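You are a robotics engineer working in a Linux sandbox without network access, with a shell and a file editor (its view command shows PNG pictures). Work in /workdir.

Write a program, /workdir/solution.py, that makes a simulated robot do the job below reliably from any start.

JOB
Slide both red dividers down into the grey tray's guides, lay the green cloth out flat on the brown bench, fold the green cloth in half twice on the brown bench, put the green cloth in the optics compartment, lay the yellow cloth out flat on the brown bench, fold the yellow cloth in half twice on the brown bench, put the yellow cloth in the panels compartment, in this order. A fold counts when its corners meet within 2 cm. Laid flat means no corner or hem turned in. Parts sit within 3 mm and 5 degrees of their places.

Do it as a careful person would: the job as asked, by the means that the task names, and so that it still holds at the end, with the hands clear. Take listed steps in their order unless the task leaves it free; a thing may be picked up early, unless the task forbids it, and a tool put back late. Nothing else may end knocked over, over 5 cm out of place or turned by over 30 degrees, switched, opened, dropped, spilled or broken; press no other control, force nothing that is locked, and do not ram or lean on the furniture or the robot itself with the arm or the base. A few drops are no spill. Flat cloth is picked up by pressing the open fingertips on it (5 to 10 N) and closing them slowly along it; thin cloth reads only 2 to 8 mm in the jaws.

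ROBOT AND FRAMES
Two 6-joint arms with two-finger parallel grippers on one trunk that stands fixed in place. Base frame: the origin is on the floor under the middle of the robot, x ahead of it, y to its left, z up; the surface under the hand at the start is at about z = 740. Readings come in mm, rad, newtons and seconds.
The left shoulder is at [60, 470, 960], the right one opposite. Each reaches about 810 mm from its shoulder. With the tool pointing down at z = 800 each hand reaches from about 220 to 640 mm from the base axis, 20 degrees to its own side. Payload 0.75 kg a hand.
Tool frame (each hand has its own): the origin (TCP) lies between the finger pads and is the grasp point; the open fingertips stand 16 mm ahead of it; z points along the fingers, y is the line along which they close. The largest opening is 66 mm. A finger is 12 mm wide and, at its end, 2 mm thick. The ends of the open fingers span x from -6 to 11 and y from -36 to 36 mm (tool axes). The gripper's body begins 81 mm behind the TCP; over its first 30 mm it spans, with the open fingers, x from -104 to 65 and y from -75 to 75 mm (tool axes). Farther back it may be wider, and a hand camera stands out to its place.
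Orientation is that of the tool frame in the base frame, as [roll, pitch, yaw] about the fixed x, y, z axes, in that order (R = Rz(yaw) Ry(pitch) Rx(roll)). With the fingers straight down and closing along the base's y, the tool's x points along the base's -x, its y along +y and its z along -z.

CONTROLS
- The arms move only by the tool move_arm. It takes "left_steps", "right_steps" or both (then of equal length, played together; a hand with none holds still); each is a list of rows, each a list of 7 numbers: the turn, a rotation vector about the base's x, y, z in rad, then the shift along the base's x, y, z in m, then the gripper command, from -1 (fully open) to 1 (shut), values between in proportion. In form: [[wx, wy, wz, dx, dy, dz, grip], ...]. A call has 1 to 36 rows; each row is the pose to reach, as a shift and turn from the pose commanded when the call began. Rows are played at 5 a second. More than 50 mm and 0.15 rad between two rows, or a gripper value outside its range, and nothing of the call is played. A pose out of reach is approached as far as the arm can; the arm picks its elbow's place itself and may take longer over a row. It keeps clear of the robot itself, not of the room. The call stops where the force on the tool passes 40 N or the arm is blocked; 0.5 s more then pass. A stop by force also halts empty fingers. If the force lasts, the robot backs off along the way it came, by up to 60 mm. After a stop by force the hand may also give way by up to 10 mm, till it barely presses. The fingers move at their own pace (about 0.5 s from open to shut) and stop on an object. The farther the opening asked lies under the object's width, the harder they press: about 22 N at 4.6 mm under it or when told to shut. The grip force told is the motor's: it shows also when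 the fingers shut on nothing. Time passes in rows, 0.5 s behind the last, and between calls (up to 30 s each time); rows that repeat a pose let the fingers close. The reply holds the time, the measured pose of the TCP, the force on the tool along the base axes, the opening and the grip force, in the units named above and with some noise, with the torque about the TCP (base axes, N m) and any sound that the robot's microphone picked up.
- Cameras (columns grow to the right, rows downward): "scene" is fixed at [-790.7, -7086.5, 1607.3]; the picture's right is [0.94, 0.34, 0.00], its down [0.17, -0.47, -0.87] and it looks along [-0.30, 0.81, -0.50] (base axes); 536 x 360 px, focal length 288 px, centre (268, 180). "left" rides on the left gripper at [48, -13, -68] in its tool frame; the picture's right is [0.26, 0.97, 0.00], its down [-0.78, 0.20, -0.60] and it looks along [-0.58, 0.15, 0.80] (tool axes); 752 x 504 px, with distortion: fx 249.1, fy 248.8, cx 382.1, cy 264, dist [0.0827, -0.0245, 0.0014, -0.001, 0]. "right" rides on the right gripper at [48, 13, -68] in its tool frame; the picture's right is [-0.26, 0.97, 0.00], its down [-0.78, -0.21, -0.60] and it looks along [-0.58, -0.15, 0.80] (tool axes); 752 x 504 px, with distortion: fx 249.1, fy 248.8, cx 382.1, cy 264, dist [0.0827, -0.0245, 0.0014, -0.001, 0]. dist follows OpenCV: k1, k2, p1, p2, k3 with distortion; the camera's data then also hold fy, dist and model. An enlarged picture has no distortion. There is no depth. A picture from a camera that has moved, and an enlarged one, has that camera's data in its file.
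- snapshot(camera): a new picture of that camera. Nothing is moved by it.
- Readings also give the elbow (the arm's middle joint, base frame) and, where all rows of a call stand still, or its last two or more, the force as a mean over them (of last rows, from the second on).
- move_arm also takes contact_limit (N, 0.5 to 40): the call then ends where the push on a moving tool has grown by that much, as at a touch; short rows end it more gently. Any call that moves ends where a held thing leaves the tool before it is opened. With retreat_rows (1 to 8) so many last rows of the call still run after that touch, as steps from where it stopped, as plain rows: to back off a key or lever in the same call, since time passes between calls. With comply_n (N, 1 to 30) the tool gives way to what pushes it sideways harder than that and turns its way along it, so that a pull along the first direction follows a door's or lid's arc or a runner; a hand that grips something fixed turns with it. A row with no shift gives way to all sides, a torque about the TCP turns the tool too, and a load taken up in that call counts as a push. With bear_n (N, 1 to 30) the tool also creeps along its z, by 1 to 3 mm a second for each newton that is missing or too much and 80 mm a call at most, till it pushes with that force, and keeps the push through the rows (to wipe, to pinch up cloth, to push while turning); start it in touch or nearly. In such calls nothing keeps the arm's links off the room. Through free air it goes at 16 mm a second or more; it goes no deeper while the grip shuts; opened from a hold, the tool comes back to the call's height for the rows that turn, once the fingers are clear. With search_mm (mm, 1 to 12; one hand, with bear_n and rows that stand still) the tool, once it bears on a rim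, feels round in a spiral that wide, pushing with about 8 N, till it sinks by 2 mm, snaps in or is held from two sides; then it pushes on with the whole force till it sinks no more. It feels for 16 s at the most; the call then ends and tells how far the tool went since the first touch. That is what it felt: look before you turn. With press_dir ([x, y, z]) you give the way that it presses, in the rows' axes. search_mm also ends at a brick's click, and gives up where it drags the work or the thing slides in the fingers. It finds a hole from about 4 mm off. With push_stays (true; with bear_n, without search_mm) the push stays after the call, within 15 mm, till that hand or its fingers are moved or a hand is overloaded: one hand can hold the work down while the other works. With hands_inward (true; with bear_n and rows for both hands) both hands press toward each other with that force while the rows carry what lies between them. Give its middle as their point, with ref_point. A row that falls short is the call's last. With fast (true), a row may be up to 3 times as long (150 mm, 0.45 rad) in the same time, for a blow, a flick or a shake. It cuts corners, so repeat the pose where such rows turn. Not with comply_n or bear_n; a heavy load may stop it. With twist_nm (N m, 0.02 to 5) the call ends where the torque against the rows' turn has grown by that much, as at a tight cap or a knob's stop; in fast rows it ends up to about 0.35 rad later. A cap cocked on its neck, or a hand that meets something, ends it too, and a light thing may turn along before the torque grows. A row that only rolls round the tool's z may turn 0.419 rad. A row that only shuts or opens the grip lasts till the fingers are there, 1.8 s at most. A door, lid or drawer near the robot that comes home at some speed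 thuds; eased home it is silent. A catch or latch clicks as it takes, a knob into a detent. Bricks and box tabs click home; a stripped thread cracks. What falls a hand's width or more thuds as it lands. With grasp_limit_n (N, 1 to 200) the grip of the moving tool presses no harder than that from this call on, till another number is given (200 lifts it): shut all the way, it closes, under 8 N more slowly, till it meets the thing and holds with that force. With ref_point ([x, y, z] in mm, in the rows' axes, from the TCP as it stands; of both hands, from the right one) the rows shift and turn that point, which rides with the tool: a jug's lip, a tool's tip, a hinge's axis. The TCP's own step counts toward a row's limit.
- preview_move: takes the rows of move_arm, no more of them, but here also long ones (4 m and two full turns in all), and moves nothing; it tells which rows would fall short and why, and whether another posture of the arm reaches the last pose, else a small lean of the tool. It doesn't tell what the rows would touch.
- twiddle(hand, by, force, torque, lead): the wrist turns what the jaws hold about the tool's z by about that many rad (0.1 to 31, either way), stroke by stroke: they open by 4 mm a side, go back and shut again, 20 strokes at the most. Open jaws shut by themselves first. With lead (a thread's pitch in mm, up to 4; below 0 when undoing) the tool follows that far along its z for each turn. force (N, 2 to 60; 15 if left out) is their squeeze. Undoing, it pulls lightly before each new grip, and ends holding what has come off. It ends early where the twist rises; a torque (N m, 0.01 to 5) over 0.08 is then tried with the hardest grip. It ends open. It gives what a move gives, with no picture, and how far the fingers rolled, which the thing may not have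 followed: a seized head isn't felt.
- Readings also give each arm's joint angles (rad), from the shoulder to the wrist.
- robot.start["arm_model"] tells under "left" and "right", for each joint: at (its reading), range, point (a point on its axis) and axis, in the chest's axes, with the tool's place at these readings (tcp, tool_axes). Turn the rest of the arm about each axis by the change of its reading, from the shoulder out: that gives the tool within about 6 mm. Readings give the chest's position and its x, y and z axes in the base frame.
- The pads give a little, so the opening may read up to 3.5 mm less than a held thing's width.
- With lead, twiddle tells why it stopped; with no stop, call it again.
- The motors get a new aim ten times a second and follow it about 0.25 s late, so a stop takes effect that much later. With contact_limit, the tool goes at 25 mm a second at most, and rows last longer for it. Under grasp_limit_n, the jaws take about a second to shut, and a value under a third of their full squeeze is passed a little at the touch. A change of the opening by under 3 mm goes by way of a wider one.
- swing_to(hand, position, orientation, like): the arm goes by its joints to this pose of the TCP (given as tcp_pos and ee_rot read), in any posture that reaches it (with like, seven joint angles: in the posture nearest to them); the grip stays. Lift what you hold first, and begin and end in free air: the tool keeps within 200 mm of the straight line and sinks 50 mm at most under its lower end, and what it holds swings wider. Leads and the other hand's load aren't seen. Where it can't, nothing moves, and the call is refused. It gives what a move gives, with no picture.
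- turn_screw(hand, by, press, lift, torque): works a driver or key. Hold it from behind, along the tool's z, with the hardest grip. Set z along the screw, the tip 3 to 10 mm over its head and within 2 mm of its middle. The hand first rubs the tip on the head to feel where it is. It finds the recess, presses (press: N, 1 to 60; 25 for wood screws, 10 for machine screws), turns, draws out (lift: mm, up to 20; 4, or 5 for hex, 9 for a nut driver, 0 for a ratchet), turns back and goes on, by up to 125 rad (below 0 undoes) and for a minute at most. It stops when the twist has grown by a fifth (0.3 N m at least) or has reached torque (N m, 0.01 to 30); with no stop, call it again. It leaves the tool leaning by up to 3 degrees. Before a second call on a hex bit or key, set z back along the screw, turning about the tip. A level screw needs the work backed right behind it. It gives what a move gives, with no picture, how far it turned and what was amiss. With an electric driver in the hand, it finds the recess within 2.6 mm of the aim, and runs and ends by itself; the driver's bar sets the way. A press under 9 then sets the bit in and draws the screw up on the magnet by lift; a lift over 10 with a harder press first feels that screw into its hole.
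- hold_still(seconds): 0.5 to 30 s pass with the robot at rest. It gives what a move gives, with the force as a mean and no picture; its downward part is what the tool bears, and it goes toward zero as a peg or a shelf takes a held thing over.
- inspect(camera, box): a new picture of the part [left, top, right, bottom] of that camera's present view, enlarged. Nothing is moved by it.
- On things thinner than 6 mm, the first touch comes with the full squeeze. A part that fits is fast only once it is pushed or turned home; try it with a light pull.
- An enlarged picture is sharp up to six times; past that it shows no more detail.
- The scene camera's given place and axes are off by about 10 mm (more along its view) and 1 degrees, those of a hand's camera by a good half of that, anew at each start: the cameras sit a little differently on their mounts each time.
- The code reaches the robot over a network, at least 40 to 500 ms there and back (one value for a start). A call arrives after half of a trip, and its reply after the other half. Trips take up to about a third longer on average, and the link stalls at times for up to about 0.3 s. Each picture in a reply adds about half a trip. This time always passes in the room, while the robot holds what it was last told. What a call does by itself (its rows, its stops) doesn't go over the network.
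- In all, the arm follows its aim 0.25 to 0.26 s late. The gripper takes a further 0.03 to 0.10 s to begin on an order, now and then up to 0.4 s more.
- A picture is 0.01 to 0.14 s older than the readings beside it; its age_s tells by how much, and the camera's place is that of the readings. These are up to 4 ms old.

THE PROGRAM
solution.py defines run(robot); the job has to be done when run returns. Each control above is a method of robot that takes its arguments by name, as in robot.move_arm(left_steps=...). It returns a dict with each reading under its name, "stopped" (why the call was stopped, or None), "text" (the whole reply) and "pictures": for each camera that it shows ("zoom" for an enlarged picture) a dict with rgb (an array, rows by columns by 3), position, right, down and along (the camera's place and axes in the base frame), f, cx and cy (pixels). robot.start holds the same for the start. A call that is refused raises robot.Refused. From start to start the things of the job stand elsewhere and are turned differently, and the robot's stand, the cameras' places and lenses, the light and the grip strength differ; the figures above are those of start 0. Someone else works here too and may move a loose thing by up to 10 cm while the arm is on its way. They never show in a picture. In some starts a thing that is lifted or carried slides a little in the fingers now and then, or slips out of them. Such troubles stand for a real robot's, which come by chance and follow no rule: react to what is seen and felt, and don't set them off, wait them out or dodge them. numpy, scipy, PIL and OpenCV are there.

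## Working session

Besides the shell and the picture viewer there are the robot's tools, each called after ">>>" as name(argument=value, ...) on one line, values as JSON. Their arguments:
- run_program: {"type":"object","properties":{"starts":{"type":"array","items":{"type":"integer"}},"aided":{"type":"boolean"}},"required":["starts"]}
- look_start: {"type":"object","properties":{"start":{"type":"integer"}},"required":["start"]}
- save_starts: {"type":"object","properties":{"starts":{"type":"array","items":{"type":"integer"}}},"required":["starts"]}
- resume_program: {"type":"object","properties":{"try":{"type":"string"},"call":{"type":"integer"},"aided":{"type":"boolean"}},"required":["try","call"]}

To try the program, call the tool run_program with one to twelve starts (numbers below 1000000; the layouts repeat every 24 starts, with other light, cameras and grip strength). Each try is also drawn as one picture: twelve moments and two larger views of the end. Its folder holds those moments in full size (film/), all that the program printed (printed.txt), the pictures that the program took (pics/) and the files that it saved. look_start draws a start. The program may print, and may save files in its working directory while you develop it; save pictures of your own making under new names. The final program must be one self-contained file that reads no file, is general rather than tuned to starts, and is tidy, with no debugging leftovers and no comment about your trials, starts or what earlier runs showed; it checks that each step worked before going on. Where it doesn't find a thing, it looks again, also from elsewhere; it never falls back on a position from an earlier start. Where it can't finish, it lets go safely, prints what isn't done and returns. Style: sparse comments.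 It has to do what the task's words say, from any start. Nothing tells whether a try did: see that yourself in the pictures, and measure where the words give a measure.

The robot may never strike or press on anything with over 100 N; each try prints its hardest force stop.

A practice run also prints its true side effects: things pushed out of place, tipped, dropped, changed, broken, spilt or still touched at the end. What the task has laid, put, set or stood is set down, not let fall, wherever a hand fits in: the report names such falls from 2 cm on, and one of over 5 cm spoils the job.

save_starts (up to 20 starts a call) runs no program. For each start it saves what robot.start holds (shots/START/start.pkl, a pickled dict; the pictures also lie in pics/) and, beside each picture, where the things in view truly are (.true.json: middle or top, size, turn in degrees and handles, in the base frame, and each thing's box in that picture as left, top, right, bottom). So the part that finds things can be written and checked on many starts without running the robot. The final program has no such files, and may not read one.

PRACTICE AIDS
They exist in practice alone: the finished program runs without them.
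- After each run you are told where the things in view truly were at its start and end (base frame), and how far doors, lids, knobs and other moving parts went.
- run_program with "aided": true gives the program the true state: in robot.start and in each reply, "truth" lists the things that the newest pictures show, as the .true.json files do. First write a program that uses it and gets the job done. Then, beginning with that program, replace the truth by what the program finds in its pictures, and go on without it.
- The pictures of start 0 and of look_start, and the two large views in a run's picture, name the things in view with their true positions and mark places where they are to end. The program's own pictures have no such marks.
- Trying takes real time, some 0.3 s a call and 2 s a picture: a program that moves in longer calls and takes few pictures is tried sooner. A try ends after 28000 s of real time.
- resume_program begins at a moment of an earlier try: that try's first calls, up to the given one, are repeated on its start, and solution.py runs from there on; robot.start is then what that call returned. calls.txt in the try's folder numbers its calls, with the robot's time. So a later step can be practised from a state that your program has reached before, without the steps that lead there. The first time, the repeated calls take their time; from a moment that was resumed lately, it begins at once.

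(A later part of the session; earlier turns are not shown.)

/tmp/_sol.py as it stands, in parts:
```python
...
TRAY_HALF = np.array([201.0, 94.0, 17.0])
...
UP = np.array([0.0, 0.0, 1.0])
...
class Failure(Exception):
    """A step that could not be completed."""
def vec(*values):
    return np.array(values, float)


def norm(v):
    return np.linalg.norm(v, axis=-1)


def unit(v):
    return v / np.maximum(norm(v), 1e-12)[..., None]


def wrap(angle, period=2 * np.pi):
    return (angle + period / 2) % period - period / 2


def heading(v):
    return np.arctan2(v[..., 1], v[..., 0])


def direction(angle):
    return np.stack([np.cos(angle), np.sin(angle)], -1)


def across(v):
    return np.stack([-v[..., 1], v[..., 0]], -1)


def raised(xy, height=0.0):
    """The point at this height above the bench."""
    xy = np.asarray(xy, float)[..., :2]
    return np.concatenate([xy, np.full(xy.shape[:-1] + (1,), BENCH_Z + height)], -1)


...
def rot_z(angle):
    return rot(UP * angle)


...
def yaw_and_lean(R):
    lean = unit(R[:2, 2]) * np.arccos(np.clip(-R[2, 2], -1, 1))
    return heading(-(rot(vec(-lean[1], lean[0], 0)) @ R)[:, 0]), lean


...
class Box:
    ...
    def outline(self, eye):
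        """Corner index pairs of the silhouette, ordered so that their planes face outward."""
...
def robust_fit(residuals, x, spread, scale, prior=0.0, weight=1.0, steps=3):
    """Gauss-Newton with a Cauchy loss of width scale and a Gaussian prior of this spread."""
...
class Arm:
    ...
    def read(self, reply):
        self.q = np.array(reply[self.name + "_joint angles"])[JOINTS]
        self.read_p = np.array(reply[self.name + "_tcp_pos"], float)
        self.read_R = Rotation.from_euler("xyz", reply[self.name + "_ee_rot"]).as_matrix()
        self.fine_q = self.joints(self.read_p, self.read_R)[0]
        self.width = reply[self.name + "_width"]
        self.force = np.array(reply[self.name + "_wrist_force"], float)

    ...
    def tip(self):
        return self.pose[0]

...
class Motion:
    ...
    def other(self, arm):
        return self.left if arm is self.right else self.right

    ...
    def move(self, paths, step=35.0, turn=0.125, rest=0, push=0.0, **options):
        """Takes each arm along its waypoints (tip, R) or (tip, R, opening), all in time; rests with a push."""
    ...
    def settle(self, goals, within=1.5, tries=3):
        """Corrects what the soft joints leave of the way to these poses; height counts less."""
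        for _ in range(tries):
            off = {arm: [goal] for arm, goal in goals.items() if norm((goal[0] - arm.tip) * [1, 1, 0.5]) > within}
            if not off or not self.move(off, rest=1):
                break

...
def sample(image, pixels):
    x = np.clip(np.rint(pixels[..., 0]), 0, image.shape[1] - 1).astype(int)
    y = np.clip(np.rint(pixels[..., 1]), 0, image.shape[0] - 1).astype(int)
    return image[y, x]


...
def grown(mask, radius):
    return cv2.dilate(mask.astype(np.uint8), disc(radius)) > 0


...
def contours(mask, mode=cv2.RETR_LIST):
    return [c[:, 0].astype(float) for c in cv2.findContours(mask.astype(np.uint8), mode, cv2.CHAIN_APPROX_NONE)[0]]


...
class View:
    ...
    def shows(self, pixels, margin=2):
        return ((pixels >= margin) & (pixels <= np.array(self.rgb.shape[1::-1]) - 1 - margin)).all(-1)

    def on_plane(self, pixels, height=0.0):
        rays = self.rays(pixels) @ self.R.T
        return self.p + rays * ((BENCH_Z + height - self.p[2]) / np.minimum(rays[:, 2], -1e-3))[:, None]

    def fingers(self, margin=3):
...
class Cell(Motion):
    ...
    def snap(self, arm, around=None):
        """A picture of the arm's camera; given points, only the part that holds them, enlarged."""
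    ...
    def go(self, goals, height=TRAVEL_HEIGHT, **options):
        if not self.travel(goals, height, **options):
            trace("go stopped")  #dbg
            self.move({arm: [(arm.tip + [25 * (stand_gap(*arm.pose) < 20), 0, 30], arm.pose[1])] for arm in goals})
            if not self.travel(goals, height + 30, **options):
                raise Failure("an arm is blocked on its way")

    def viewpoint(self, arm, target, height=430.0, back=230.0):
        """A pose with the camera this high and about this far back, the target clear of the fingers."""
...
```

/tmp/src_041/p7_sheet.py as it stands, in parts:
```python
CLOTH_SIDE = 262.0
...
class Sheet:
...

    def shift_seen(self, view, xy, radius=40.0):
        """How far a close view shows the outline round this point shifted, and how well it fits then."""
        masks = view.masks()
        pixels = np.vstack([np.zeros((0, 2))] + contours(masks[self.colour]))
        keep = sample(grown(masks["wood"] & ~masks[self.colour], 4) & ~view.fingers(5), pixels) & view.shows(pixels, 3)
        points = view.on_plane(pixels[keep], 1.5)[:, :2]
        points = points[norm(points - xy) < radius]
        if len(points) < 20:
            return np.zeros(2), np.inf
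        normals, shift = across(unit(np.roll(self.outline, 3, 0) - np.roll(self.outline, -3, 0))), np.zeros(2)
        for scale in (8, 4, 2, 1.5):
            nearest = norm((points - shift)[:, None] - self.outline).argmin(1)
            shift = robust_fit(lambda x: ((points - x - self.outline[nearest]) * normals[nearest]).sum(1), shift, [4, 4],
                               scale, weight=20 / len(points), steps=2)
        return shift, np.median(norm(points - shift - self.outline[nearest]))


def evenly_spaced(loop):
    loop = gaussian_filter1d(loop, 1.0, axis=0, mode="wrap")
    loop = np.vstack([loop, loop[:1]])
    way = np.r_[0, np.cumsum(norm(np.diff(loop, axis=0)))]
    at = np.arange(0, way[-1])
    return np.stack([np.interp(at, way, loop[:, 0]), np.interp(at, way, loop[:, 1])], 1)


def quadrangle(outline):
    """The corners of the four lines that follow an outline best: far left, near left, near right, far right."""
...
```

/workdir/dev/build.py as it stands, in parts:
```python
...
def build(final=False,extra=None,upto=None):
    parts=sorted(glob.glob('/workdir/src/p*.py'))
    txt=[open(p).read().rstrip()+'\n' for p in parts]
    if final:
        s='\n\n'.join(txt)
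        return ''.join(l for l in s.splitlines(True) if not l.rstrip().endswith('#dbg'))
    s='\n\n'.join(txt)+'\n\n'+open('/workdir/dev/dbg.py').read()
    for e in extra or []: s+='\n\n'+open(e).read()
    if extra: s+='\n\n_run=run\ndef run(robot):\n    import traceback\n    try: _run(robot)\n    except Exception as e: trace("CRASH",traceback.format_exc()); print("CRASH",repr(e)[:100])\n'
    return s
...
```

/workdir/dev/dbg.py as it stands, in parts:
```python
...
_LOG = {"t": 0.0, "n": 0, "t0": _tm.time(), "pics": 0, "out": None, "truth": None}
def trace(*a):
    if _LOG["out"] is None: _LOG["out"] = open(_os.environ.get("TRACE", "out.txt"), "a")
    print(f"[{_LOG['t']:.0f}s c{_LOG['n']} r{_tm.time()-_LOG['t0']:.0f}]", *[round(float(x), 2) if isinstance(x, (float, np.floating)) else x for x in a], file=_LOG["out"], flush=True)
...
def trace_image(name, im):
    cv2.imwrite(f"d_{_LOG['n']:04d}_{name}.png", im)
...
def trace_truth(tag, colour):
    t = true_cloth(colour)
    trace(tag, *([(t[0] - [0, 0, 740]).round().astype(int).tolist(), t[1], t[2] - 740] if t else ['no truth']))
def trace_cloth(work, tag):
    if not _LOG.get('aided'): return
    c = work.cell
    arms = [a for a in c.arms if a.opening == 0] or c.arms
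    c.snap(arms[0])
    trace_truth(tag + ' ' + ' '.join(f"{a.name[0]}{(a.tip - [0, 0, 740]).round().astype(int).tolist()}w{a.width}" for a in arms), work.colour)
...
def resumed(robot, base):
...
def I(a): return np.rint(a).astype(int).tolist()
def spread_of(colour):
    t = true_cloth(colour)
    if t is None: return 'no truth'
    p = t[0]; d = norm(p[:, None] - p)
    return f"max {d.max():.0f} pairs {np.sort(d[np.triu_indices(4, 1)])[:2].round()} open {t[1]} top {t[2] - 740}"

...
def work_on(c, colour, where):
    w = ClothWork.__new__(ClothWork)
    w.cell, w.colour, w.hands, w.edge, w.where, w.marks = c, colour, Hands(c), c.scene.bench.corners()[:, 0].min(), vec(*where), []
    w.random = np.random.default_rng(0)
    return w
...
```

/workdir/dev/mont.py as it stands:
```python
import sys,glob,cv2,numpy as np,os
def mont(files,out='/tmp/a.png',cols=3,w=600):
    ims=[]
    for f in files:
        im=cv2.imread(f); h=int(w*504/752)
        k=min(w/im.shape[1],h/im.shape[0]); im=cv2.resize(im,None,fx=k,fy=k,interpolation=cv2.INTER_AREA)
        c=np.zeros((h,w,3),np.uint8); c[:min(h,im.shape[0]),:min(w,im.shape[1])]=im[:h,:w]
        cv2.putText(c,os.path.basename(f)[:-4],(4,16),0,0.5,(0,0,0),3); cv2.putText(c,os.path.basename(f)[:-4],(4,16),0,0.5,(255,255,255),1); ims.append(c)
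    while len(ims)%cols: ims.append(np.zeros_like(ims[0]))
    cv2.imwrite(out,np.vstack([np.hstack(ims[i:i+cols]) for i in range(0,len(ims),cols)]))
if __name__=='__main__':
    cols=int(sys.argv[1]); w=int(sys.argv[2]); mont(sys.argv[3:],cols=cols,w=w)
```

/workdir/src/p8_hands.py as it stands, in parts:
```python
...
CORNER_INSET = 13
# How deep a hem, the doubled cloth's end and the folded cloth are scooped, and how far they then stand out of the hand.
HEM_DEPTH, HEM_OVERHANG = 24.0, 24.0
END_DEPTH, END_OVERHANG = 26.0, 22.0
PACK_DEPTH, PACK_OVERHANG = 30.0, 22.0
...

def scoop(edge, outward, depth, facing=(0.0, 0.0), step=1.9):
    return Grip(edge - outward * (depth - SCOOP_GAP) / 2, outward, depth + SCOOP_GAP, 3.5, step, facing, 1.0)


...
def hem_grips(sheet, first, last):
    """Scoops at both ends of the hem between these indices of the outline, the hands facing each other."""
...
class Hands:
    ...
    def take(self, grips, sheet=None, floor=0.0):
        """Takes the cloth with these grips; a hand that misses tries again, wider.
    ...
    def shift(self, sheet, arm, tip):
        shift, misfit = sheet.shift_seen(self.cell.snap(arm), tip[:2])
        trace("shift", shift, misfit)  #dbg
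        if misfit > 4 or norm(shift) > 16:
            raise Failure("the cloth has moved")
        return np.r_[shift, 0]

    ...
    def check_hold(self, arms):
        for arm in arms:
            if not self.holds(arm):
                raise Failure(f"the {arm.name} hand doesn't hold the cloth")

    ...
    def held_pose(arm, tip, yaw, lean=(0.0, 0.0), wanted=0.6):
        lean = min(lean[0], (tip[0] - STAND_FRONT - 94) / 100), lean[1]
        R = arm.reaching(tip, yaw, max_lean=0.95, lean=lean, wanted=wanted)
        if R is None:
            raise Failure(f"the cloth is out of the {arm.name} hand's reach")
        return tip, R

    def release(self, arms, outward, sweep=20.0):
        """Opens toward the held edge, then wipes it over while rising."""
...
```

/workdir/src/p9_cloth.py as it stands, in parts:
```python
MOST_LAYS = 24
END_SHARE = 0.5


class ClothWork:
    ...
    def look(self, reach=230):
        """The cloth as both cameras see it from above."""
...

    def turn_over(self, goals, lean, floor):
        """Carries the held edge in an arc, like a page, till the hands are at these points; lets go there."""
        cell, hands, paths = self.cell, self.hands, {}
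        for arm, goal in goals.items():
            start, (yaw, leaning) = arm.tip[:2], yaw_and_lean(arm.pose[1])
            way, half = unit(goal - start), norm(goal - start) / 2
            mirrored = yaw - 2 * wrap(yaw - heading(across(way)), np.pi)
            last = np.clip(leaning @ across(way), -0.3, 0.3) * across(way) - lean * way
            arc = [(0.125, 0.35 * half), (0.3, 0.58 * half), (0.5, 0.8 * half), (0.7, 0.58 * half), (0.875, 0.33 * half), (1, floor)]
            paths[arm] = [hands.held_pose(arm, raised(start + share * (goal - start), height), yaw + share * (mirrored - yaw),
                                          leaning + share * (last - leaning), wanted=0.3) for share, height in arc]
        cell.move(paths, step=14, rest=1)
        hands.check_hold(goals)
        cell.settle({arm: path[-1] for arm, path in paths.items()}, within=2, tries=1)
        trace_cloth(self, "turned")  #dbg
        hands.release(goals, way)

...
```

View /tmp/a.png

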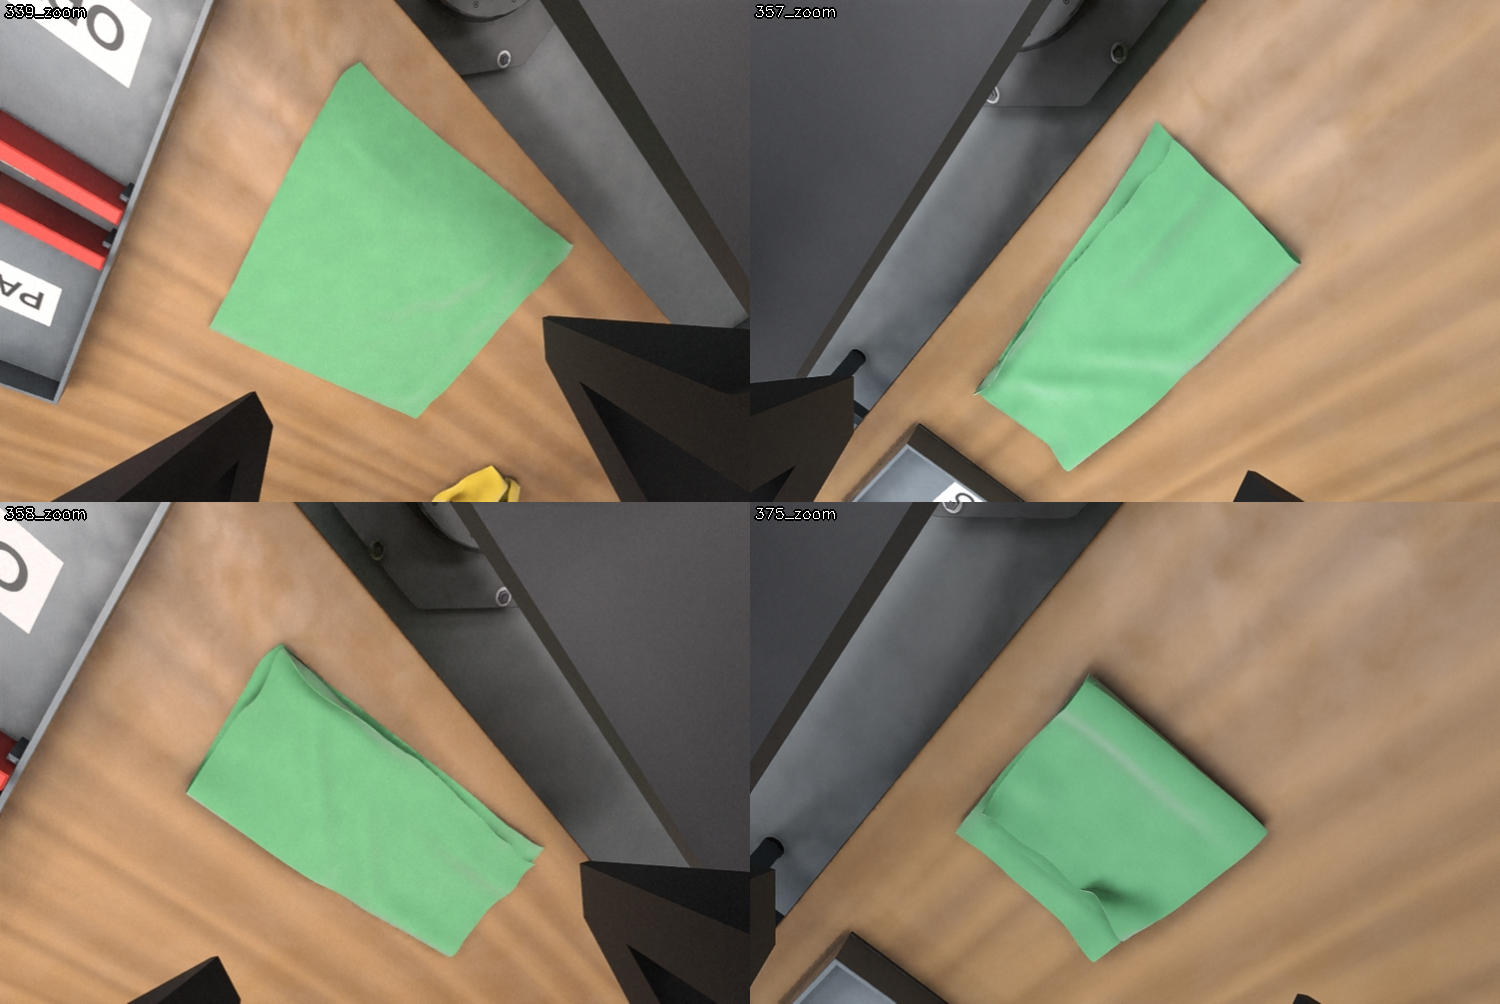

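```bash
cd /workdir; python - <<'E'
import re
p='src/p8_hands.py'; s=open(p).read()
s=s.replace("step=1.9):","step=0.8):")
s=s.replace("HEM_DEPTH, HEM_OVERHANG = 24.0, 24.0\nEND_DEPTH, END_OVERHANG = 26.0, 22.0","HEM_DEPTH, HEM_OVERHANG = 24.0, 17.0\nEND_DEPTH, END_OVERHANG = 26.0, 6.0")
open(p,'w').write(s)

p='src/p7_sheet.py'; s=open(p).read()
a=s.index("    def shift_seen"); b=s.index("def evenly_spaced")
s=s[:a]+'''    def rim_seen(self, view):
        """Where a view shows the cloth's edge against the bench."""
        masks = view.masks()
        pixels = np.vstack([np.zeros((0, 2))] + contours(masks[self.colour]))
        keep = sample(grown(masks["wood"] & ~masks[self.colour], 4) & ~view.fingers(5), pixels) & view.shows(pixels, 3)
        return view.on_plane(pixels[keep], 2.0)[:, :2]

    def motion_seen(self, views, xy, radius, spread, shift=(0.0, 0.0)):
        """How the outline round this point has moved, as a function of points, and how well it fits then."""
        points = np.vstack([self.rim_seen(view) for view in views])
        points = points[norm(points - xy - shift) < radius]
        points = points[np.unique(np.rint(points / 1.5), axis=0, return_index=True)[1]]
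        normals = across(unit(np.roll(self.outline, 3, 0) - np.roll(self.outline, -3, 0)))
        x = start = np.r_[shift, 0]

        def undone(y):
            return xy + (points - xy - y[:2]) @ rot_z(y[2])[:2, :2]

        for scale in (16, 8, 4, 2, 1.5) if len(points) > 15 else ():
            nearest = norm(undone(x)[:, None] - self.outline).argmin(1)
            x = robust_fit(lambda y: ((undone(y) - self.outline[nearest]) * normals[nearest]).sum(1), x, spread,
                           scale, start, 20 / len(points) * max(1, scale / 3) ** 2, steps=2)
        misfit = np.median(norm(undone(x) - self.outline[nearest])) if len(points) > 15 else np.inf
        trace("motion", x[:2], np.degrees(x[2]), misfit, len(points))  #dbg
        return lambda point: xy + x[:2] + rot_z(x[2])[:2, :2] @ (point - xy), misfit


'''+s[b:]
open(p,'w').write(s)

p='src/p8_hands.py'; s=open(p).read()
s=s.replace('''        shift, misfit = sheet.shift_seen(self.cell.snap(arm), tip[:2])
        trace("shift", shift, misfit)  #dbg
''','''        moved, misfit = sheet.motion_seen([self.cell.snap(arm)], tip[:2], 40, [4, 4, 0.02])
        shift = moved(tip[:2]) - tip[:2]
''')
open(p,'w').write(s)

p='src/p9_cloth.py'; s=open(p).read()
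a=s.index("    def turn_over")
s=s[:a]+'''    def turn_over(self, goals, lean, floor, corrected):
        """Carries the held edge in an arc, like a page, till the hands are at their goals; lets go there.

        Past the top of the arc, the function corrected tells how the layer below has moved.
        """
        cell, hands = self.cell, self.hands
        starts = {arm: (arm.tip[:2], *yaw_and_lean(arm.pose[1])) for arm in goals}

        def arc(arm, steps):
            start, yaw, leaning = starts[arm]
            way, half = unit(goals[arm] - start), norm(goals[arm] - start) / 2
            mirrored = yaw - 2 * wrap(yaw - heading(across(way)), np.pi)
            aside = np.clip(leaning @ across(way), -0.3, 0.3) * across(way)
            return [hands.held_pose(arm, raised(start + share * (goals[arm] - start), max(height * half, floor)),
                                    yaw + share * (mirrored - yaw),
                                    leaning + share * (aside - leaning) - lean * way * np.interp(share, [0.6, 0.95], [0, 1]), wanted=0.3)
                    for share, height in steps]

        cell.move({arm: arc(arm, [(0.125, 0.35), (0.3, 0.58), (0.5, 0.8), (0.62, 0.68)]) for arm in goals}, step=14, rest=1)
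        hands.check_hold(goals)
        goals = corrected(goals)
        paths = {arm: arc(arm, [(0.72, 0.56), (0.875, 0.33), (1, 0)]) for arm in goals}
        cell.move(paths, step=14, rest=1)
        hands.check_hold(goals)
        cell.settle({arm: path[-1] for arm, path in paths.items()}, within=2, tries=1)
        trace_cloth(self, "turned")  #dbg
        hands.release(goals, unit(sum(goals[arm] - starts[arm][0] for arm in goals)))

    def first_fold(self, sheet):
        """Lays the far hem on the near one."""
        far_left, near_left, near_right, far_right = quadrangle(sheet.outline)
        near = unit(near_left - near_right)
        left, right = self.cell.arms
        ends = (norm(sheet.outline - corner).argmin() for corner in (far_right, far_left))
        self.hands.take(dict(zip((right, left), hem_grips(sheet, *ends))), sheet)
        trace_cloth(self, "took")  #dbg

        def corrected(goals):
            found = {}
            for arm, corner in ((left, near_left), (right, near_right)):
                moved, misfit = sheet.motion_seen([self.cell.snap(arm)], corner, 60, [8, 8, 0.05])
                found[arm] = moved(goals[arm]) if misfit < 3 else goals[arm]
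            return found

        self.turn_over({left: near_left - CORNER_INSET * near - HEM_OVERHANG * across(near),
                        right: near_right + CORNER_INSET * near - HEM_OVERHANG * across(near)}, 0.6, 10, corrected)
        self.where = (near_left + near_right) / 2 - across(near) * CLOTH_SIDE / 4

    def second_fold(self, sheet):
        """Draws the doubled cloth within the left hand's reach and lays its left end on the right one."""
        cell, (arm, watcher) = self.cell, self.cell.arms
        far_left, near_left, near_right, far_right = quadrangle(sheet.outline)
        outward, end = unit(near_left + far_left - near_right - far_right), near_right + END_SHARE * (far_right - near_right)
        self.hands.take({arm: scoop(near_left + END_SHARE * (far_left - near_left), outward, END_DEPTH, step=END_STEP)}, sheet)
        trace_cloth(self, "took")  #dbg
        goal = end + END_OVERHANG * outward
        draw = next(d for d in range(0, 200, 10) if norm(goal + d * outward - arm.shoulder[:2]) < 580) * outward
        cell.move({arm: [(raised(arm.tip[:2] + draw + 10 * outward, 20), arm.pose[1])],
                   watcher: [cell.viewpoint(watcher, raised(end + draw), height=300, back=200)]}, step=10, rest=1)
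        trace_cloth(self, f"drawn {draw}")  #dbg

        def corrected(_):
            view = cell.snap(watcher, raised(end + draw + 120 * direction(np.arange(8) * np.pi / 4)))
            moved, misfit = sheet.motion_seen([view], end, 100, [10, 10, 0.1], draw)
            if misfit > 4:
                raise Failure("the lower half has moved")
            self.where = moved(end + outward * CLOTH_SIDE / 4)
            return {arm: moved(goal)}

        self.turn_over({arm: goal + draw}, 0.0, 13, corrected)

    def stow(self, sheet, goal):
        """Takes the folded cloth where all its layers are creased and draws it over the tray's rim into the compartment."""
        cell, hands, arm = self.cell, self.hands, self.cell.right
        far_left, near_left, near_right, far_right = quadrangle(sheet.outline)
        outward, way = unit(far_left + far_right - near_left - near_right), -cell.scene.tray.R[:2, 1] * np.sign(cell.scene.tray.R[1, 1])
        hands.take({arm: scoop((far_left + far_right) / 2, outward, PACK_DEPTH, vec(0, 1), step=PACK_STEP)}, sheet)
        trace_cloth(self, "took")  #dbg
        start, (yaw, lean) = arm.tip[:2], yaw_and_lean(arm.pose[1])
        length, turned = CLOTH_SIDE / 2 - PACK_OVERHANG, yaw + wrap(heading(way) - heading(outward))
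        rim, end = goal - way * TRAY_HALF[1], goal + way * (CLOTH_SIDE / 4 - PACK_OVERHANG + 10)
        path = [(start, 0.5 * length, yaw, lean), (start - outward * 0.15 * length, length, yaw, lean),
                (start - outward * 0.2 * length, length + 60, yaw, lean), (rim - way * 35, length + 60, turned, 0 * way)]
        cell.move({arm: [hands.held_pose(arm, raised(xy, height), *turn) for xy, height, *turn in path]}, step=16, rest=2)
        trace_cloth(self, "hanging")  #dbg
        trace_watch(self, "hang")  #dbg
        hands.check_hold([arm])
        path = [(rim - way * 35, length + 14), (rim, length + 8), (rim + way * 45, 85), (rim + way * 90, 48), (end - way * 8, 24), (end, 17)]
        cell.move({arm: [hands.held_pose(arm, raised(xy, height), turned) for xy, height in path]}, step=10, rest=1)
        trace_cloth(self, "laid")  #dbg
        hands.release([arm], way, 0)
'''
s=s.replace("END_SHARE = 0.5\n","END_SHARE = 0.5\nEND_STEP, PACK_STEP = 3.0, 6.0\n")
open(p,'w').write(s)
open('dev/dbg.py','a').write('''
def trace_watch(work, tag, r=130):
    if not _LOG.get('watch'): return
    c = work.cell; arm = c.left if c.left.opening else c.right; p = c.other(arm).tip
    pose = c.viewpoint(arm, p - 50 * UP, height=260, back=330)
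    c.go({arm: pose}, rest=1)
    trace_image('w' + tag, c.snap(arm, np.vstack([raised(p[:2] + r * direction(np.arange(8) * np.pi / 4), z) for z in (0, p[2] - 740)])).rgb[..., ::-1])
''')
E
cat > dev/x16.py <<'E'
def run(robot):
    c=resumed(robot,'040_start4'); w=work_on(c,'green',(400,0)); _LOG['watch']=1
    sheet=w.look(); trace('RES flat',spread_of(w.colour))
    w.first_fold(sheet); sheet=w.look(190); trace('RES F1',spread_of(w.colour))
    w.second_fold(sheet); sheet=w.look(150); trace('RES F2',spread_of(w.colour))
    t=c.scene.tray; goal=sorted([t.centre[:2]+s*112*t.R[:2,0] for s in (1,-1)],key=lambda p:p[0])[0]
    w.stow(sheet,goal); c.go({c.right:(*c.viewpoint(c.right,raised(goal),height=280,back=60),66)},rest=1)
    trace_image('tray',c.snap(c.right,raised(goal+120*direction(np.arange(8)*np.pi/4))).rgb[...,::-1]); trace('RES stow',spread_of(w.colour)); trace_truth('END '+str(I(goal)),w.colour)
E
python dev/build.py dev/x16.py
```

```text
built 2155 lines
```

>>> resume_program(try="040_start4", call=288, aided=true)

```text
start 4: the program ran to its end; ended at 619 s after 69 calls; force stops 0; side effects: none; picture: runs/051_start4/film.png
truly, at the start (base frame, mm): divider middle [348.0, -4.0, 762.0], turned 78.0 degrees; divider middle [535.0, -49.0, 762.0], turned 160.0 degrees; green cloth middle [342.0, 351.0, 758.0], its own corners [[341.0, 342.0, 740.0], [301.0, 293.0, 761.0], [333.0, 328.0, 807.0], [436.0, 407.0, 741.0]], 26% lying open; brown bench top [585.0, 0.0, 740.0], turned -90.0 degrees; optics compartment top [365.0, -310.0, 744.0], turned -90.0 degrees; yellow cloth middle [586.0, 267.0, 756.0], its own corners [[526.0, 355.0, 746.0], [574.0, 286.0, 740.0], [597.0, 140.0, 741.0], [635.0, 279.0, 750.0]], 22%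 lying open; panels compartment top [589.0, -310.0, 744.0], turned -90.0 degrees; cloth tray middle [477.0, -310.0, 757.0], turned -90.0 degrees
truly, at the end (base frame, mm): divider middle [498.0, -310.0, 766.0], turned 90.0 degrees; divider middle [456.0, -310.0, 766.0], turned 90.0 degrees; green cloth middle [353.0, -264.0, 763.0], its own corners [[265.0, -289.0, 790.0], [318.0, -274.0, 751.0], [398.0, -153.0, 749.0], [419.0, -157.0, 757.0]], 27% lying open; brown bench top [585.0, 0.0, 740.0], turned -90.0 degrees; optics compartment top [365.0, -310.0, 744.0], turned -90.0 degrees; yellow cloth middle [591.0, 338.0, 754.0], its own corners [[582.0, 351.0, 740.0], [589.0, 335.0, 741.0], [650.0, 283.0, 741.0], [620.0, 352.0, 748.0]], 20% lying open; panels compartment top [589.0, -310.0, 744.0], turned -90.0 degrees; cloth tray middle [477.0, -310.0, 757.0], turned -90.0 degrees
```

```bash
cd /workdir; cut -c1-200 runs/051_start4/out.txt | head -50; ls runs/051_start4; python dev/mont.py 3 560 $(ls runs/051_start4/pics/*zoom*.png | sed -n '5,20p')
```

```text
[513s c3 r2] look green area 0.989 sure 1.00 sides [259. 257. 255. 266.] gaps [4.  0.7 4.7 2.8] [[517, 140], [259, 122], [283, -134], [537, -125]]
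[513s c3 r2]    truth [[256, 122, 1], [518, 138, 1], [537, -126, 1], [276, -126, 6]] 0.97 10.0
[513s c3 r2] RES flat max 375 pairs [249. 261.] open 0.97 top 10.0
[517s c5 r5] motion [ 0.31 -0.36] 0.6 0.48 74
[517s c6 r6] motion [0.56 1.94] 0.26 0.43 79
[525s c11 r15] closed [([-0.5, 0.7, 3.2], 1.8), ([-0.1, 1.6, 2.4], 0.0)]
[527s c12 r18] took [('r', 1.8, 91, 0.3), ('l', 0.0, -85, 0.15)]
[528s c14 r20] motion [ -2.78 -11.66] 0.17 0.55 75
[535s c18 r29] closed [([3.6, 3.3, 2.3], 1.6)]
[537s c19 r31] took [('l', 1.6, -85, 0.15)]
[537s c20 r32] took l[481, 111, 16]w1.6 r[505, -114, 15]w1.8 [[260, 119, 2], [480, 120, 22], [506, -122, 21], [294, -135, 6]] 0.83 29.0
[540s c22 r39] motion [-1.21 -3.59] 0.32 0.47 94
[540s c23 r40] motion [14.99 -6.95] 3.8 0.72 89
[544s c26 r49] turned l[276, 107, 10]w1.6 r[310, -125, 10]w1.9 [[238, 114, 1], [276, 116, 16], [308, -134, 17], [279, -134, 5]] 0.5 20.0
[551s c31 r59] look green area 0.498 sure 1.00 sides [127. 261. 127. 269.] gaps [3.7 0.1 7.1 2.6] [[367, 139], [242, 114], [285, -143], [411, -126]]
[551s c31 r59]    truth [[238, 114, 1], [254, 112, 22], [294, -140, 16], [279, -134, 3]] 0.5 22.0
[551s c31 r59] RES F1 max 261 pairs [21. 26.] open 0.5 top 22.0
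[555s c33 r62] motion [-0.04  0.38] 0.01 0.38 62
[562s c36 r71] closed [([0.2, 2.5, 1.8], 6.6)]
[564s c37 r75] took [('l', 1.9, 9, 0.09)]
[564s c38 r76] took l[307, 96, 18]w1.9 [[251, 119, 4], [255, 100, 32], [292, -135, 16], [278, -130, 3]] 0.47 32.0
[568s c40 r86] drawn [-14.78  88.78] l[289, 194, 18]w1.9 [[227, 203, 4], [236, 189, 30], [272, -58, 16], [257, -53, 3]] 0.49 30.0
[572s c42 r95] motion [-22.12  81.83] -1.87 0.6 215
[576s c45 r106] turned l[326, -49, 13]w1.9 [[270, -53, 26], [320, -35, 2], [269, -66, 11], [260, -58, 4]] 0.25 27.0
[584s c50 r116] look green area 0.246 sure 1.00 sides [131. 125. 130. 128.] gaps [2.6 4.2 7.5 2. ] [[383, 71], [252, 57], [265, -68], [394, -57]]
[584s c50 r116]    truth [[273, -61, 28], [320, -34, 2], [268, -66, 11], [260, -58, 4]] 0.26 28.0
[584s c50 r116] RES F2 max 65 pairs [13. 18.] open 0.26 top 28.0
[588s c52 r119] motion [-1.36  0.31] -0.0 0.57 62
[597s c57 r132] closed [([6.3, -2.0, 5.0], 3.1)]
[599s c58 r135] took [('r', 1.6, 94, 0.22)]
[599s c59 r136] took r[346, 7, 14]w1.6 [[254, -65, 27], [302, -38, 2], [251, -71, 11], [244, -63, 4]] 0.25 31.0
[605s c61 r151] hanging r[366, -181, 171]w1.3 [[312, -208, 48], [358, -226, 54], [346, -91, 14], [358, -86, 4]] 0.15 175.0
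[613s c65 r172] laid r[367, -364, 17]w1.3 [[267, -288, 49], [319, -273, 11], [393, -152, 16], [404, -150, 24]] 0.27 58.0
[619s c69 r181] RES stow max 205 pairs [23. 67.] open 0.27 top 52.0
[619s c69 r181] END [367, -310] [[266, -288, 50], [319, -273, 11], [399, -152, 9], [420, -156, 17]] 0.27 52.0
calls.txt
d_0003_sheet.jpg
d_0031_sheet.jpg
d_0050_sheet.jpg
d_0063_whang.png
d_0069_tray.png
film
film.png
out.txt
pics
printed.txt
rec.pkl
solution.py
state.pkl
```

View /tmp/a.png

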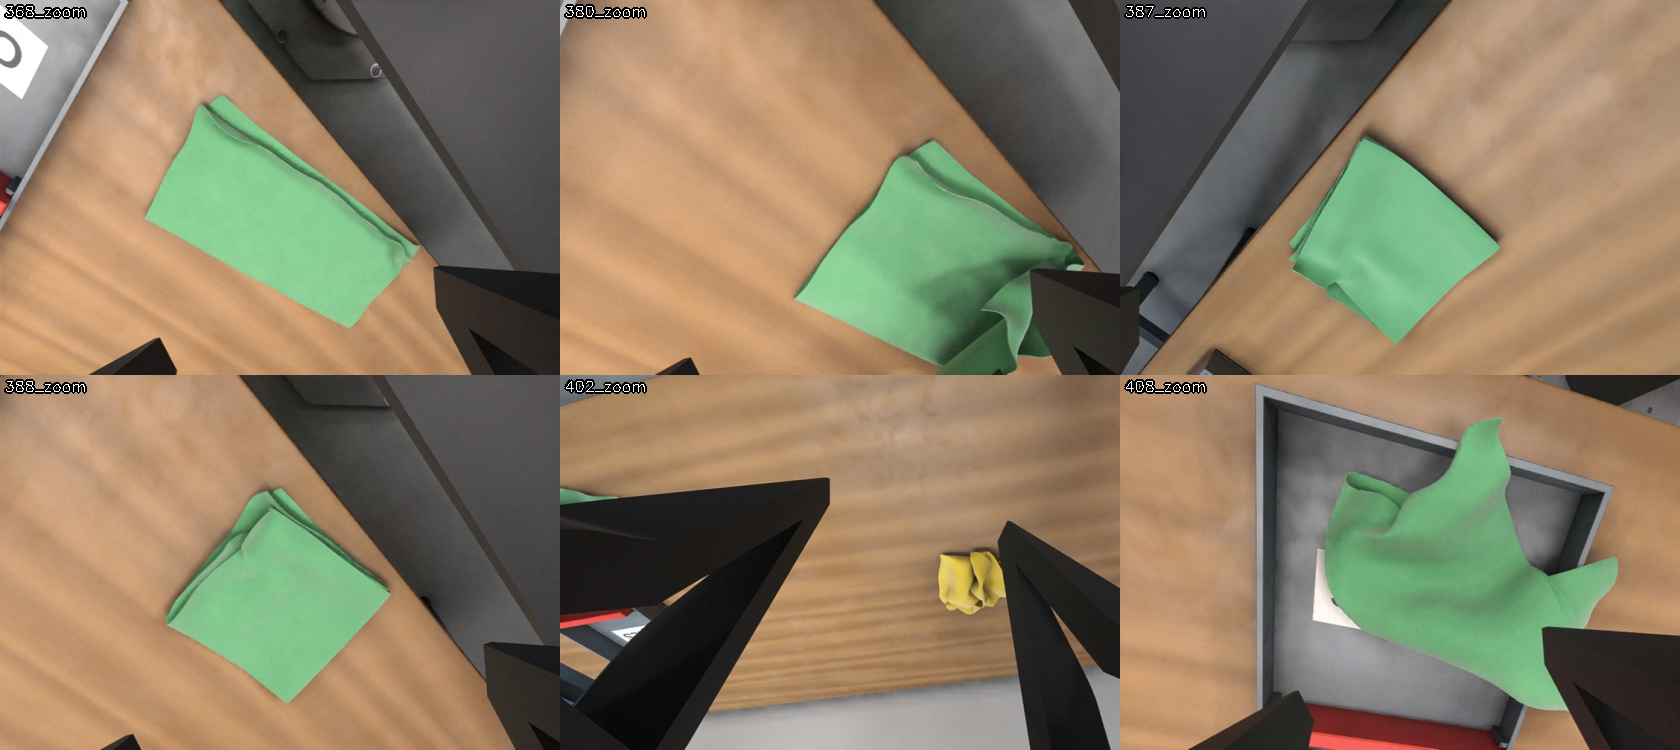

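```bash
cd /workdir; for r in 043 044 045 046 047 049; do echo == $r; grep -E "closed|took|up |turned|RES" runs/${r}_start4/out.txt | cut -c1-170 | head -14; done; cat runs/051_start4/calls.txt | tail -n 45 | cut -c1-150 | head -20
```

```text
== 043
[382s c3 r11] RES jerk2 before [[-10, 24, -251], [-11, -27, -255]] 1.5 1.8
[387s c7 r20] RES jerk2 after [[-16, 32, -248], [-9, -20, -256]] 1.5 1.8
[395s c10 r34] RES   laid jerk2 [[545, 121, 1], [539, -145, 5]] sep 266 0.94
[404s c13 r55] RES   laid tuck [[510, 121, 1], [506, -145, 1]] sep 266 0.87
[410s c16 r64] RES none before [[-9, 20, -250], [-10, -30, -254]] 1.5 1.8
[412s c18 r67] RES none after [[-12, 21, -250], [-17, -30, -253]] 1.5 1.8
[419s c21 r80] RES   laid none [[544, 123, 1], [540, -143, 5]] sep 266 0.95
[428s c24 r96] RES   laid tuck [[510, 124, 1], [508, -142, 1]] sep 266 0.89
[434s c27 r105] RES jerk3 before [[-8, 23, -251], [-12, -28, -254]] 1.5 1.8
[440s c31 r114] RES jerk3 after [[-11, 34, -247], [-14, -23, -255]] 1.5 1.8
[448s c34 r127] RES   laid jerk3 [[508, 126, 1], [511, -140, 1]] sep 266 0.89
[457s c37 r142] RES   laid tuck [[506, 127, 1], [509, -139, 1]] sep 266 0.89
[463s c40 r149] RES shake before [[-9, 20, -251], [-10, -32, -254]] 1.5 1.8
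[468s c44 r156] RES shake after [[-15, 25, -250], [-19, -19, -255]] 1.5 1.8
== 044
[385s c5 r17] RES B [[543, 125, 1], [539, -141, 7]] sep 266 0.95 1.5 1.8
[392s c9 r30] RES C [[549, 125, 1], [543, -143, 4]] sep 268 0.98 1.5 1.8
[400s c13 r44] RES D [[545, 130, 1], [542, -137, 7]] sep 267 0.95 1.5 1.9
[407s c17 r56] RES E [[553, 125, 1], [548, -142, 6]] sep 267 0.97 1.5 1.8
[415s c21 r69] RES F [[542, 138, 1], [550, -128, 6]] sep 266 0.97 1.5 1.8
[423s c25 r81] RES B [[548, 128, 1], [547, -140, 4]] sep 268 0.97 1.6 1.8
[430s c29 r94] RES C [[549, 126, 1], [543, -141, 4]] sep 267 0.98 1.6 1.8
[438s c33 r107] RES D [[546, 131, 1], [548, -135, 5]] sep 266 0.98 1.3 1.8
[445s c37 r120] RES E [[545, 130, 2], [548, -136, 4]] sep 266 0.97 1.3 1.9
[453s c41 r133] RES F [[547, 128, 1], [549, -138, 3]] sep 266 0.95 1.3 1.9
[461s c45 r147] RES B [[542, 139, 1], [554, -129, 2]] sep 268 0.95 0.8 1.8
[470s c50 r162] RES C [[503, 175, 1], [585, -68, 12]] sep 257 0.76 0.8 0.0
[477s c54 r176] RES D [[534, 163, 1], [590, -32, 11]] sep 203 0.42 0.9 0.0
[485s c58 r190] RES E [[534, 137, 1], [525, 61, 4]] sep 77 0.43 0.8 0.0
== 045
[563s c8 r59] closed [([4.7, 3.8, 3.1], 6.8)]
[564s c9 r61] took [('l', 1.6, 6, 0.06)]
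[564s c10 r62] took l[310, 102, 16]w1.6 [[256, 117, 1], [252, 114, 18], [273, -130, 14], [290, -127, 1]] 0.49 22.0
[574s c16 r81] turned l[335, -50, 12]w1.6 [[223, 52, -2], [270, -65, 27], [261, -93, 11], [279, -85, 2]] 0.36 27.0
[582s c23 r93] RES F2 max 146 pairs [17. 18.] open 0.35 top 28.0
== 046
[561s c7 r7] RES z [308, 155] [[0.0, 4.9], [0.4, 0.2], [1.0, 0.5]]
[570s c12 r16] RES z [316, 90] [[1.5, 4.9], [1.5, 6.9], [1.4, 11.6]]
[578s c17 r21] RES z [308, 155] [[1.1, 0.8], [1.2, 0.8], [0.2, 1.0]]
[587s c22 r30] RES z [316, 90] [[1.7, 7.9], [1.6, 8.9], [1.6, 12.1]]
[602s c31 r45] closed [([0.9, 3.9, 2.2], 5.5)]
[603s c32 r47] took [('l', 1.9, 6, 0.12)]
[603s c33 r48] took l[310, 101, 17]w1.9 [[261, 120, 3], [253, 113, 17], [274, -133, 14], [290, -130, 1]] 0.48 25.0
[606s c36 r54] up l[310, 87, 57]w1.9 [[257, 103, 46], [245, 89, 52], [274, -133, 15], [290, -130, 1]] 0.45 62.0
[628s c51 r77] closed [([2.9, -2.8, 3.8], 4.6)]
[630s c52 r80] took [('r', 2.2, 6, 0.1)]
[630s c53 r81] took r[334, -92, 20]w2.2 [[256, 123, 1], [245, 120, 8], [283, -120, 24], [290, -105, 14]] 0.47 32.0
[632s c56 r86] up r[332, -78, 58]w2.2 [[256, 123, 1], [245, 120, 8], [266, -105, 52], [289, -96, 53]] 0.43 70.0
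== 047
[523s c9 r13] closed [([-4.4, -0.7, 1.1], 1.8), ([-6.0, 2.1, 2.2], 1.2)]
[524s c10 r15] took [('l', 1.6, -84, 0.06), ('r', 1.1, 92, 0.16)]
[535s c20 r32] RES old [10, 12] [[0, 15, -3], [-1, -4, 6]] [[-18, 10, 8], [-20, -12, 3]] [[-27, 10, -9], [-26, -11, -4]] [[-27, 10, -9], [-26, -11, -4]] far moved [0, 0]
[548s c29 r46] closed [([-4.1, 0.3, 1.6], 1.9), ([-4.1, 2.9, 3.4], 1.5)]
[549s c30 r50] took [('l', 1.9, -91, 0.06), ('r', 1.3, 88, 0.31)]
[558s c38 r67] RES up [12, 11] [[0, 17, -8], [-1, -14, 15]] [[-7, 12, 2], [-15, -16, 1]] [[-17, 11, 2], [-28, -13, -10]] far moved [0, 1]
[573s c49 r84] closed [([-2.7, -1.9, 1.2], 2.2), ([-21.0, 2.2, 3.1], 5.1)]
[576s c51 r88] took [('l', 2.2, -89, 0.06), ('r', 0.0, 86, 0.31)]
[583s c56 r100] closed [([-2.9, 3.7, 3.5], 0.0)]
[585s c57 r102] took [('r', 0.0, 86, 0.3)]
[617s c76 r139] closed [([-4.8, -1.2, 1.9], 1.9), ([-3.4, 1.7, 3.3], 1.3)]
[619s c77 r142] took [('l', 1.9, -104, 0.16), ('r', 1.1, 84, 0.31)]
[629s c87 r161] RES back [14, 13] [[-6, 31, 16], [-2, -2, 8]] [[-6, 29, -2], [-2, -6, -11]] [[-33, 19, 1], [-21, 1, -12]] [[-33, 19, 1], [-21, 1, -12]] far moved [0, 1]
[644s c98 r179] closed [([-4.3, -1.5, 1.4], 1.6), ([-3.2, 0.6, 2.4], 1.6)]
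== 049
[522s c13 r11] RES pressed [[513.1, 127.3, 1.6], [527.2, -111.2, 2.9]] [31.6, 31.3] [[-1, 2, 11], [0, 0, 11]] [[256, 122, 1], [518, 138, 1], [538, -126, 1], [276, -126, 6
[524s c17 r17] RES close0 [[513.4, 127.4, 2.0], [525.4, -112.6, 2.9]] [23.2, 23.6] [[2, 0, 4], [1, 1, 5]] [[257, 122, 2], [522, 138, 1], [537, -126, 1], [276, -127, 6]]
[526s c21 r23] RES close3 [[506.5, 129.0, 2.2], [519.5, -115.0, 3.8]] [13.0, 17.2] [[2, -1, 11], [-3, -4, 9]] [[257, 123, 2], [511, 137, 1], [526, -128, 1], [276, -127, 6
[529s c25 r28] RES close6 [[498.4, 129.7, 1.7], [517.2, -114.9, 2.8]] [5.2, 6.3] [[4, 0, 8], [6, 2, 6]] [[257, 123, 1], [498, 134, 0], [511, -129, 0], [276, -127, 6]]
[531s c29 r33] RES close9 [[497.9, 129.3, 1.9], [512.9, -114.0, 2.9]] [0.0, 0.0] [[4, 0, 8], [5, 1, 6]] [[257, 123, 1], [497, 133, 0], [508, -127, 0], [276, -127, 6]]
[532s c33 r37] RES close12 [[497.4, 128.8, 1.7], [511.0, -113.3, 3.0]] [0.0, 0.0] [[-2, 4, 10], [4, 1, 8]] [[257, 123, 1], [496, 133, 0], [506, -127, 0], [276, -127, 6]]
[532s c33 r37] closed [([-0.4, -0.7, 3.0], 0.0), ([2.5, 3.1, 1.7], 0.0)]
[534s c34 r39] took [('r', 0.0, 92, 0.31), ('l', 0.0, -85, 0.16)]
[541s c44 r50] RES pressed [[504.4, 125.9, 1.8], [520.5, -106.8, 2.8]] [37.0, 36.4] [[-2, 1, 10], [-1, -1, 12]] [[257, 123, 1], [514, 140, 1], [528, -124, 1], [276, -127,
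[543s c48 r55] RES close0 [[504.0, 126.5, 1.6], [517.7, -107.9, 3.1]] [28.6, 27.1] [[6, -2, 5], [5, 3, 4]] [[257, 123, 1], [516, 139, 1], [531, -124, 2], [276, -127, 6]]
[545s c52 r60] RES close3 [[496.0, 127.7, 2.1], [514.7, -108.7, 3.1]] [19.8, 19.3] [[2, 0, 8], [1, 0, 5]] [[257, 123, 1], [502, 140, 1], [519, -122, 1], [276, -127, 6]]
[547s c56 r65] RES close6 [[493.3, 128.1, 2.3], [510.5, -109.7, 3.3]] [14.2, 12.8] [[2, 0, 7], [-6, -4, 15]] [[257, 123, 1], [496, 136, 1], [507, -121, 0], [278, -128, 5]
[549s c60 r70] RES close9 [[486.4, 126.7, 2.1], [504.0, -109.9, 2.9]] [2.1, 2.5] [[6, -1, 7], [5, 2, 7]] [[257, 123, 1], [487, 134, 0], [505, -121, 0], [278, -128, 6]]
[551s c64 r74] RES close12 [[485.9, 126.2, 2.1], [502.1, -109.7, 3.1]] [0.0, 1.9] [[2, 1, 8], [3, 0, 8]] [[257, 123, 1], [486, 133, 0], [503, -120, 1], [278, -128, 6]]
313 544.5 s move_arm
314 544.7 s snapshot
315 546.2 s move_arm
316 548.5 s move_arm
317 551.2 s move_arm
318 551.3 s inspect
319 551.5 s inspect
320 555.2 s move_arm
321 555.3 s snapshot
322 556.7 s move_arm
323 558.2 s move_arm
324 561.6 s move_arm
325 563.6 s move_arm
326 563.7 s snapshot
327 568.4 s move_arm
328 568.5 s snapshot
329 572.3 s move_arm
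330 572.4 s inspect
331 575.4 s move_arm
332 576.5 s move_arm
```

```bash
cd /workdir; ls runs/051_start4/pics | tr '\n' ' '; python dev/mont.py 2 750 runs/051_start4/pics/37[0-9]_left.png runs/051_start4/pics/38[0-9]_left.png
```

```text
336_zoom.json 336_zoom.png 338_zoom.json 338_zoom.png 339_zoom.json 339_zoom.png 341_right.json 341_right.png 342_left.json 342_left.png 350_left.json 350_left.png 356_left.json 356_left.png 359_left.json 359_left.png 360_right.json 360_right.png 363_left.json 363_left.png 367_zoom.json 367_zoom.png 368_zoom.json 368_zoom.png 370_left.json 370_left.png 375_left.json 375_left.png 377_left.json 377_left.png 380_zoom.json 380_zoom.png 383_left.json 383_left.png 387_zoom.json 387_zoom.png 388_zoom.json 388_zoom.png 390_right.json 390_right.png 397_right.json 397_right.png 400_right.json 400_right.png 402_zoom.json 402_zoom.png 404_right.json 404_right.png 408_zoom.json 408_zoom.png 
```

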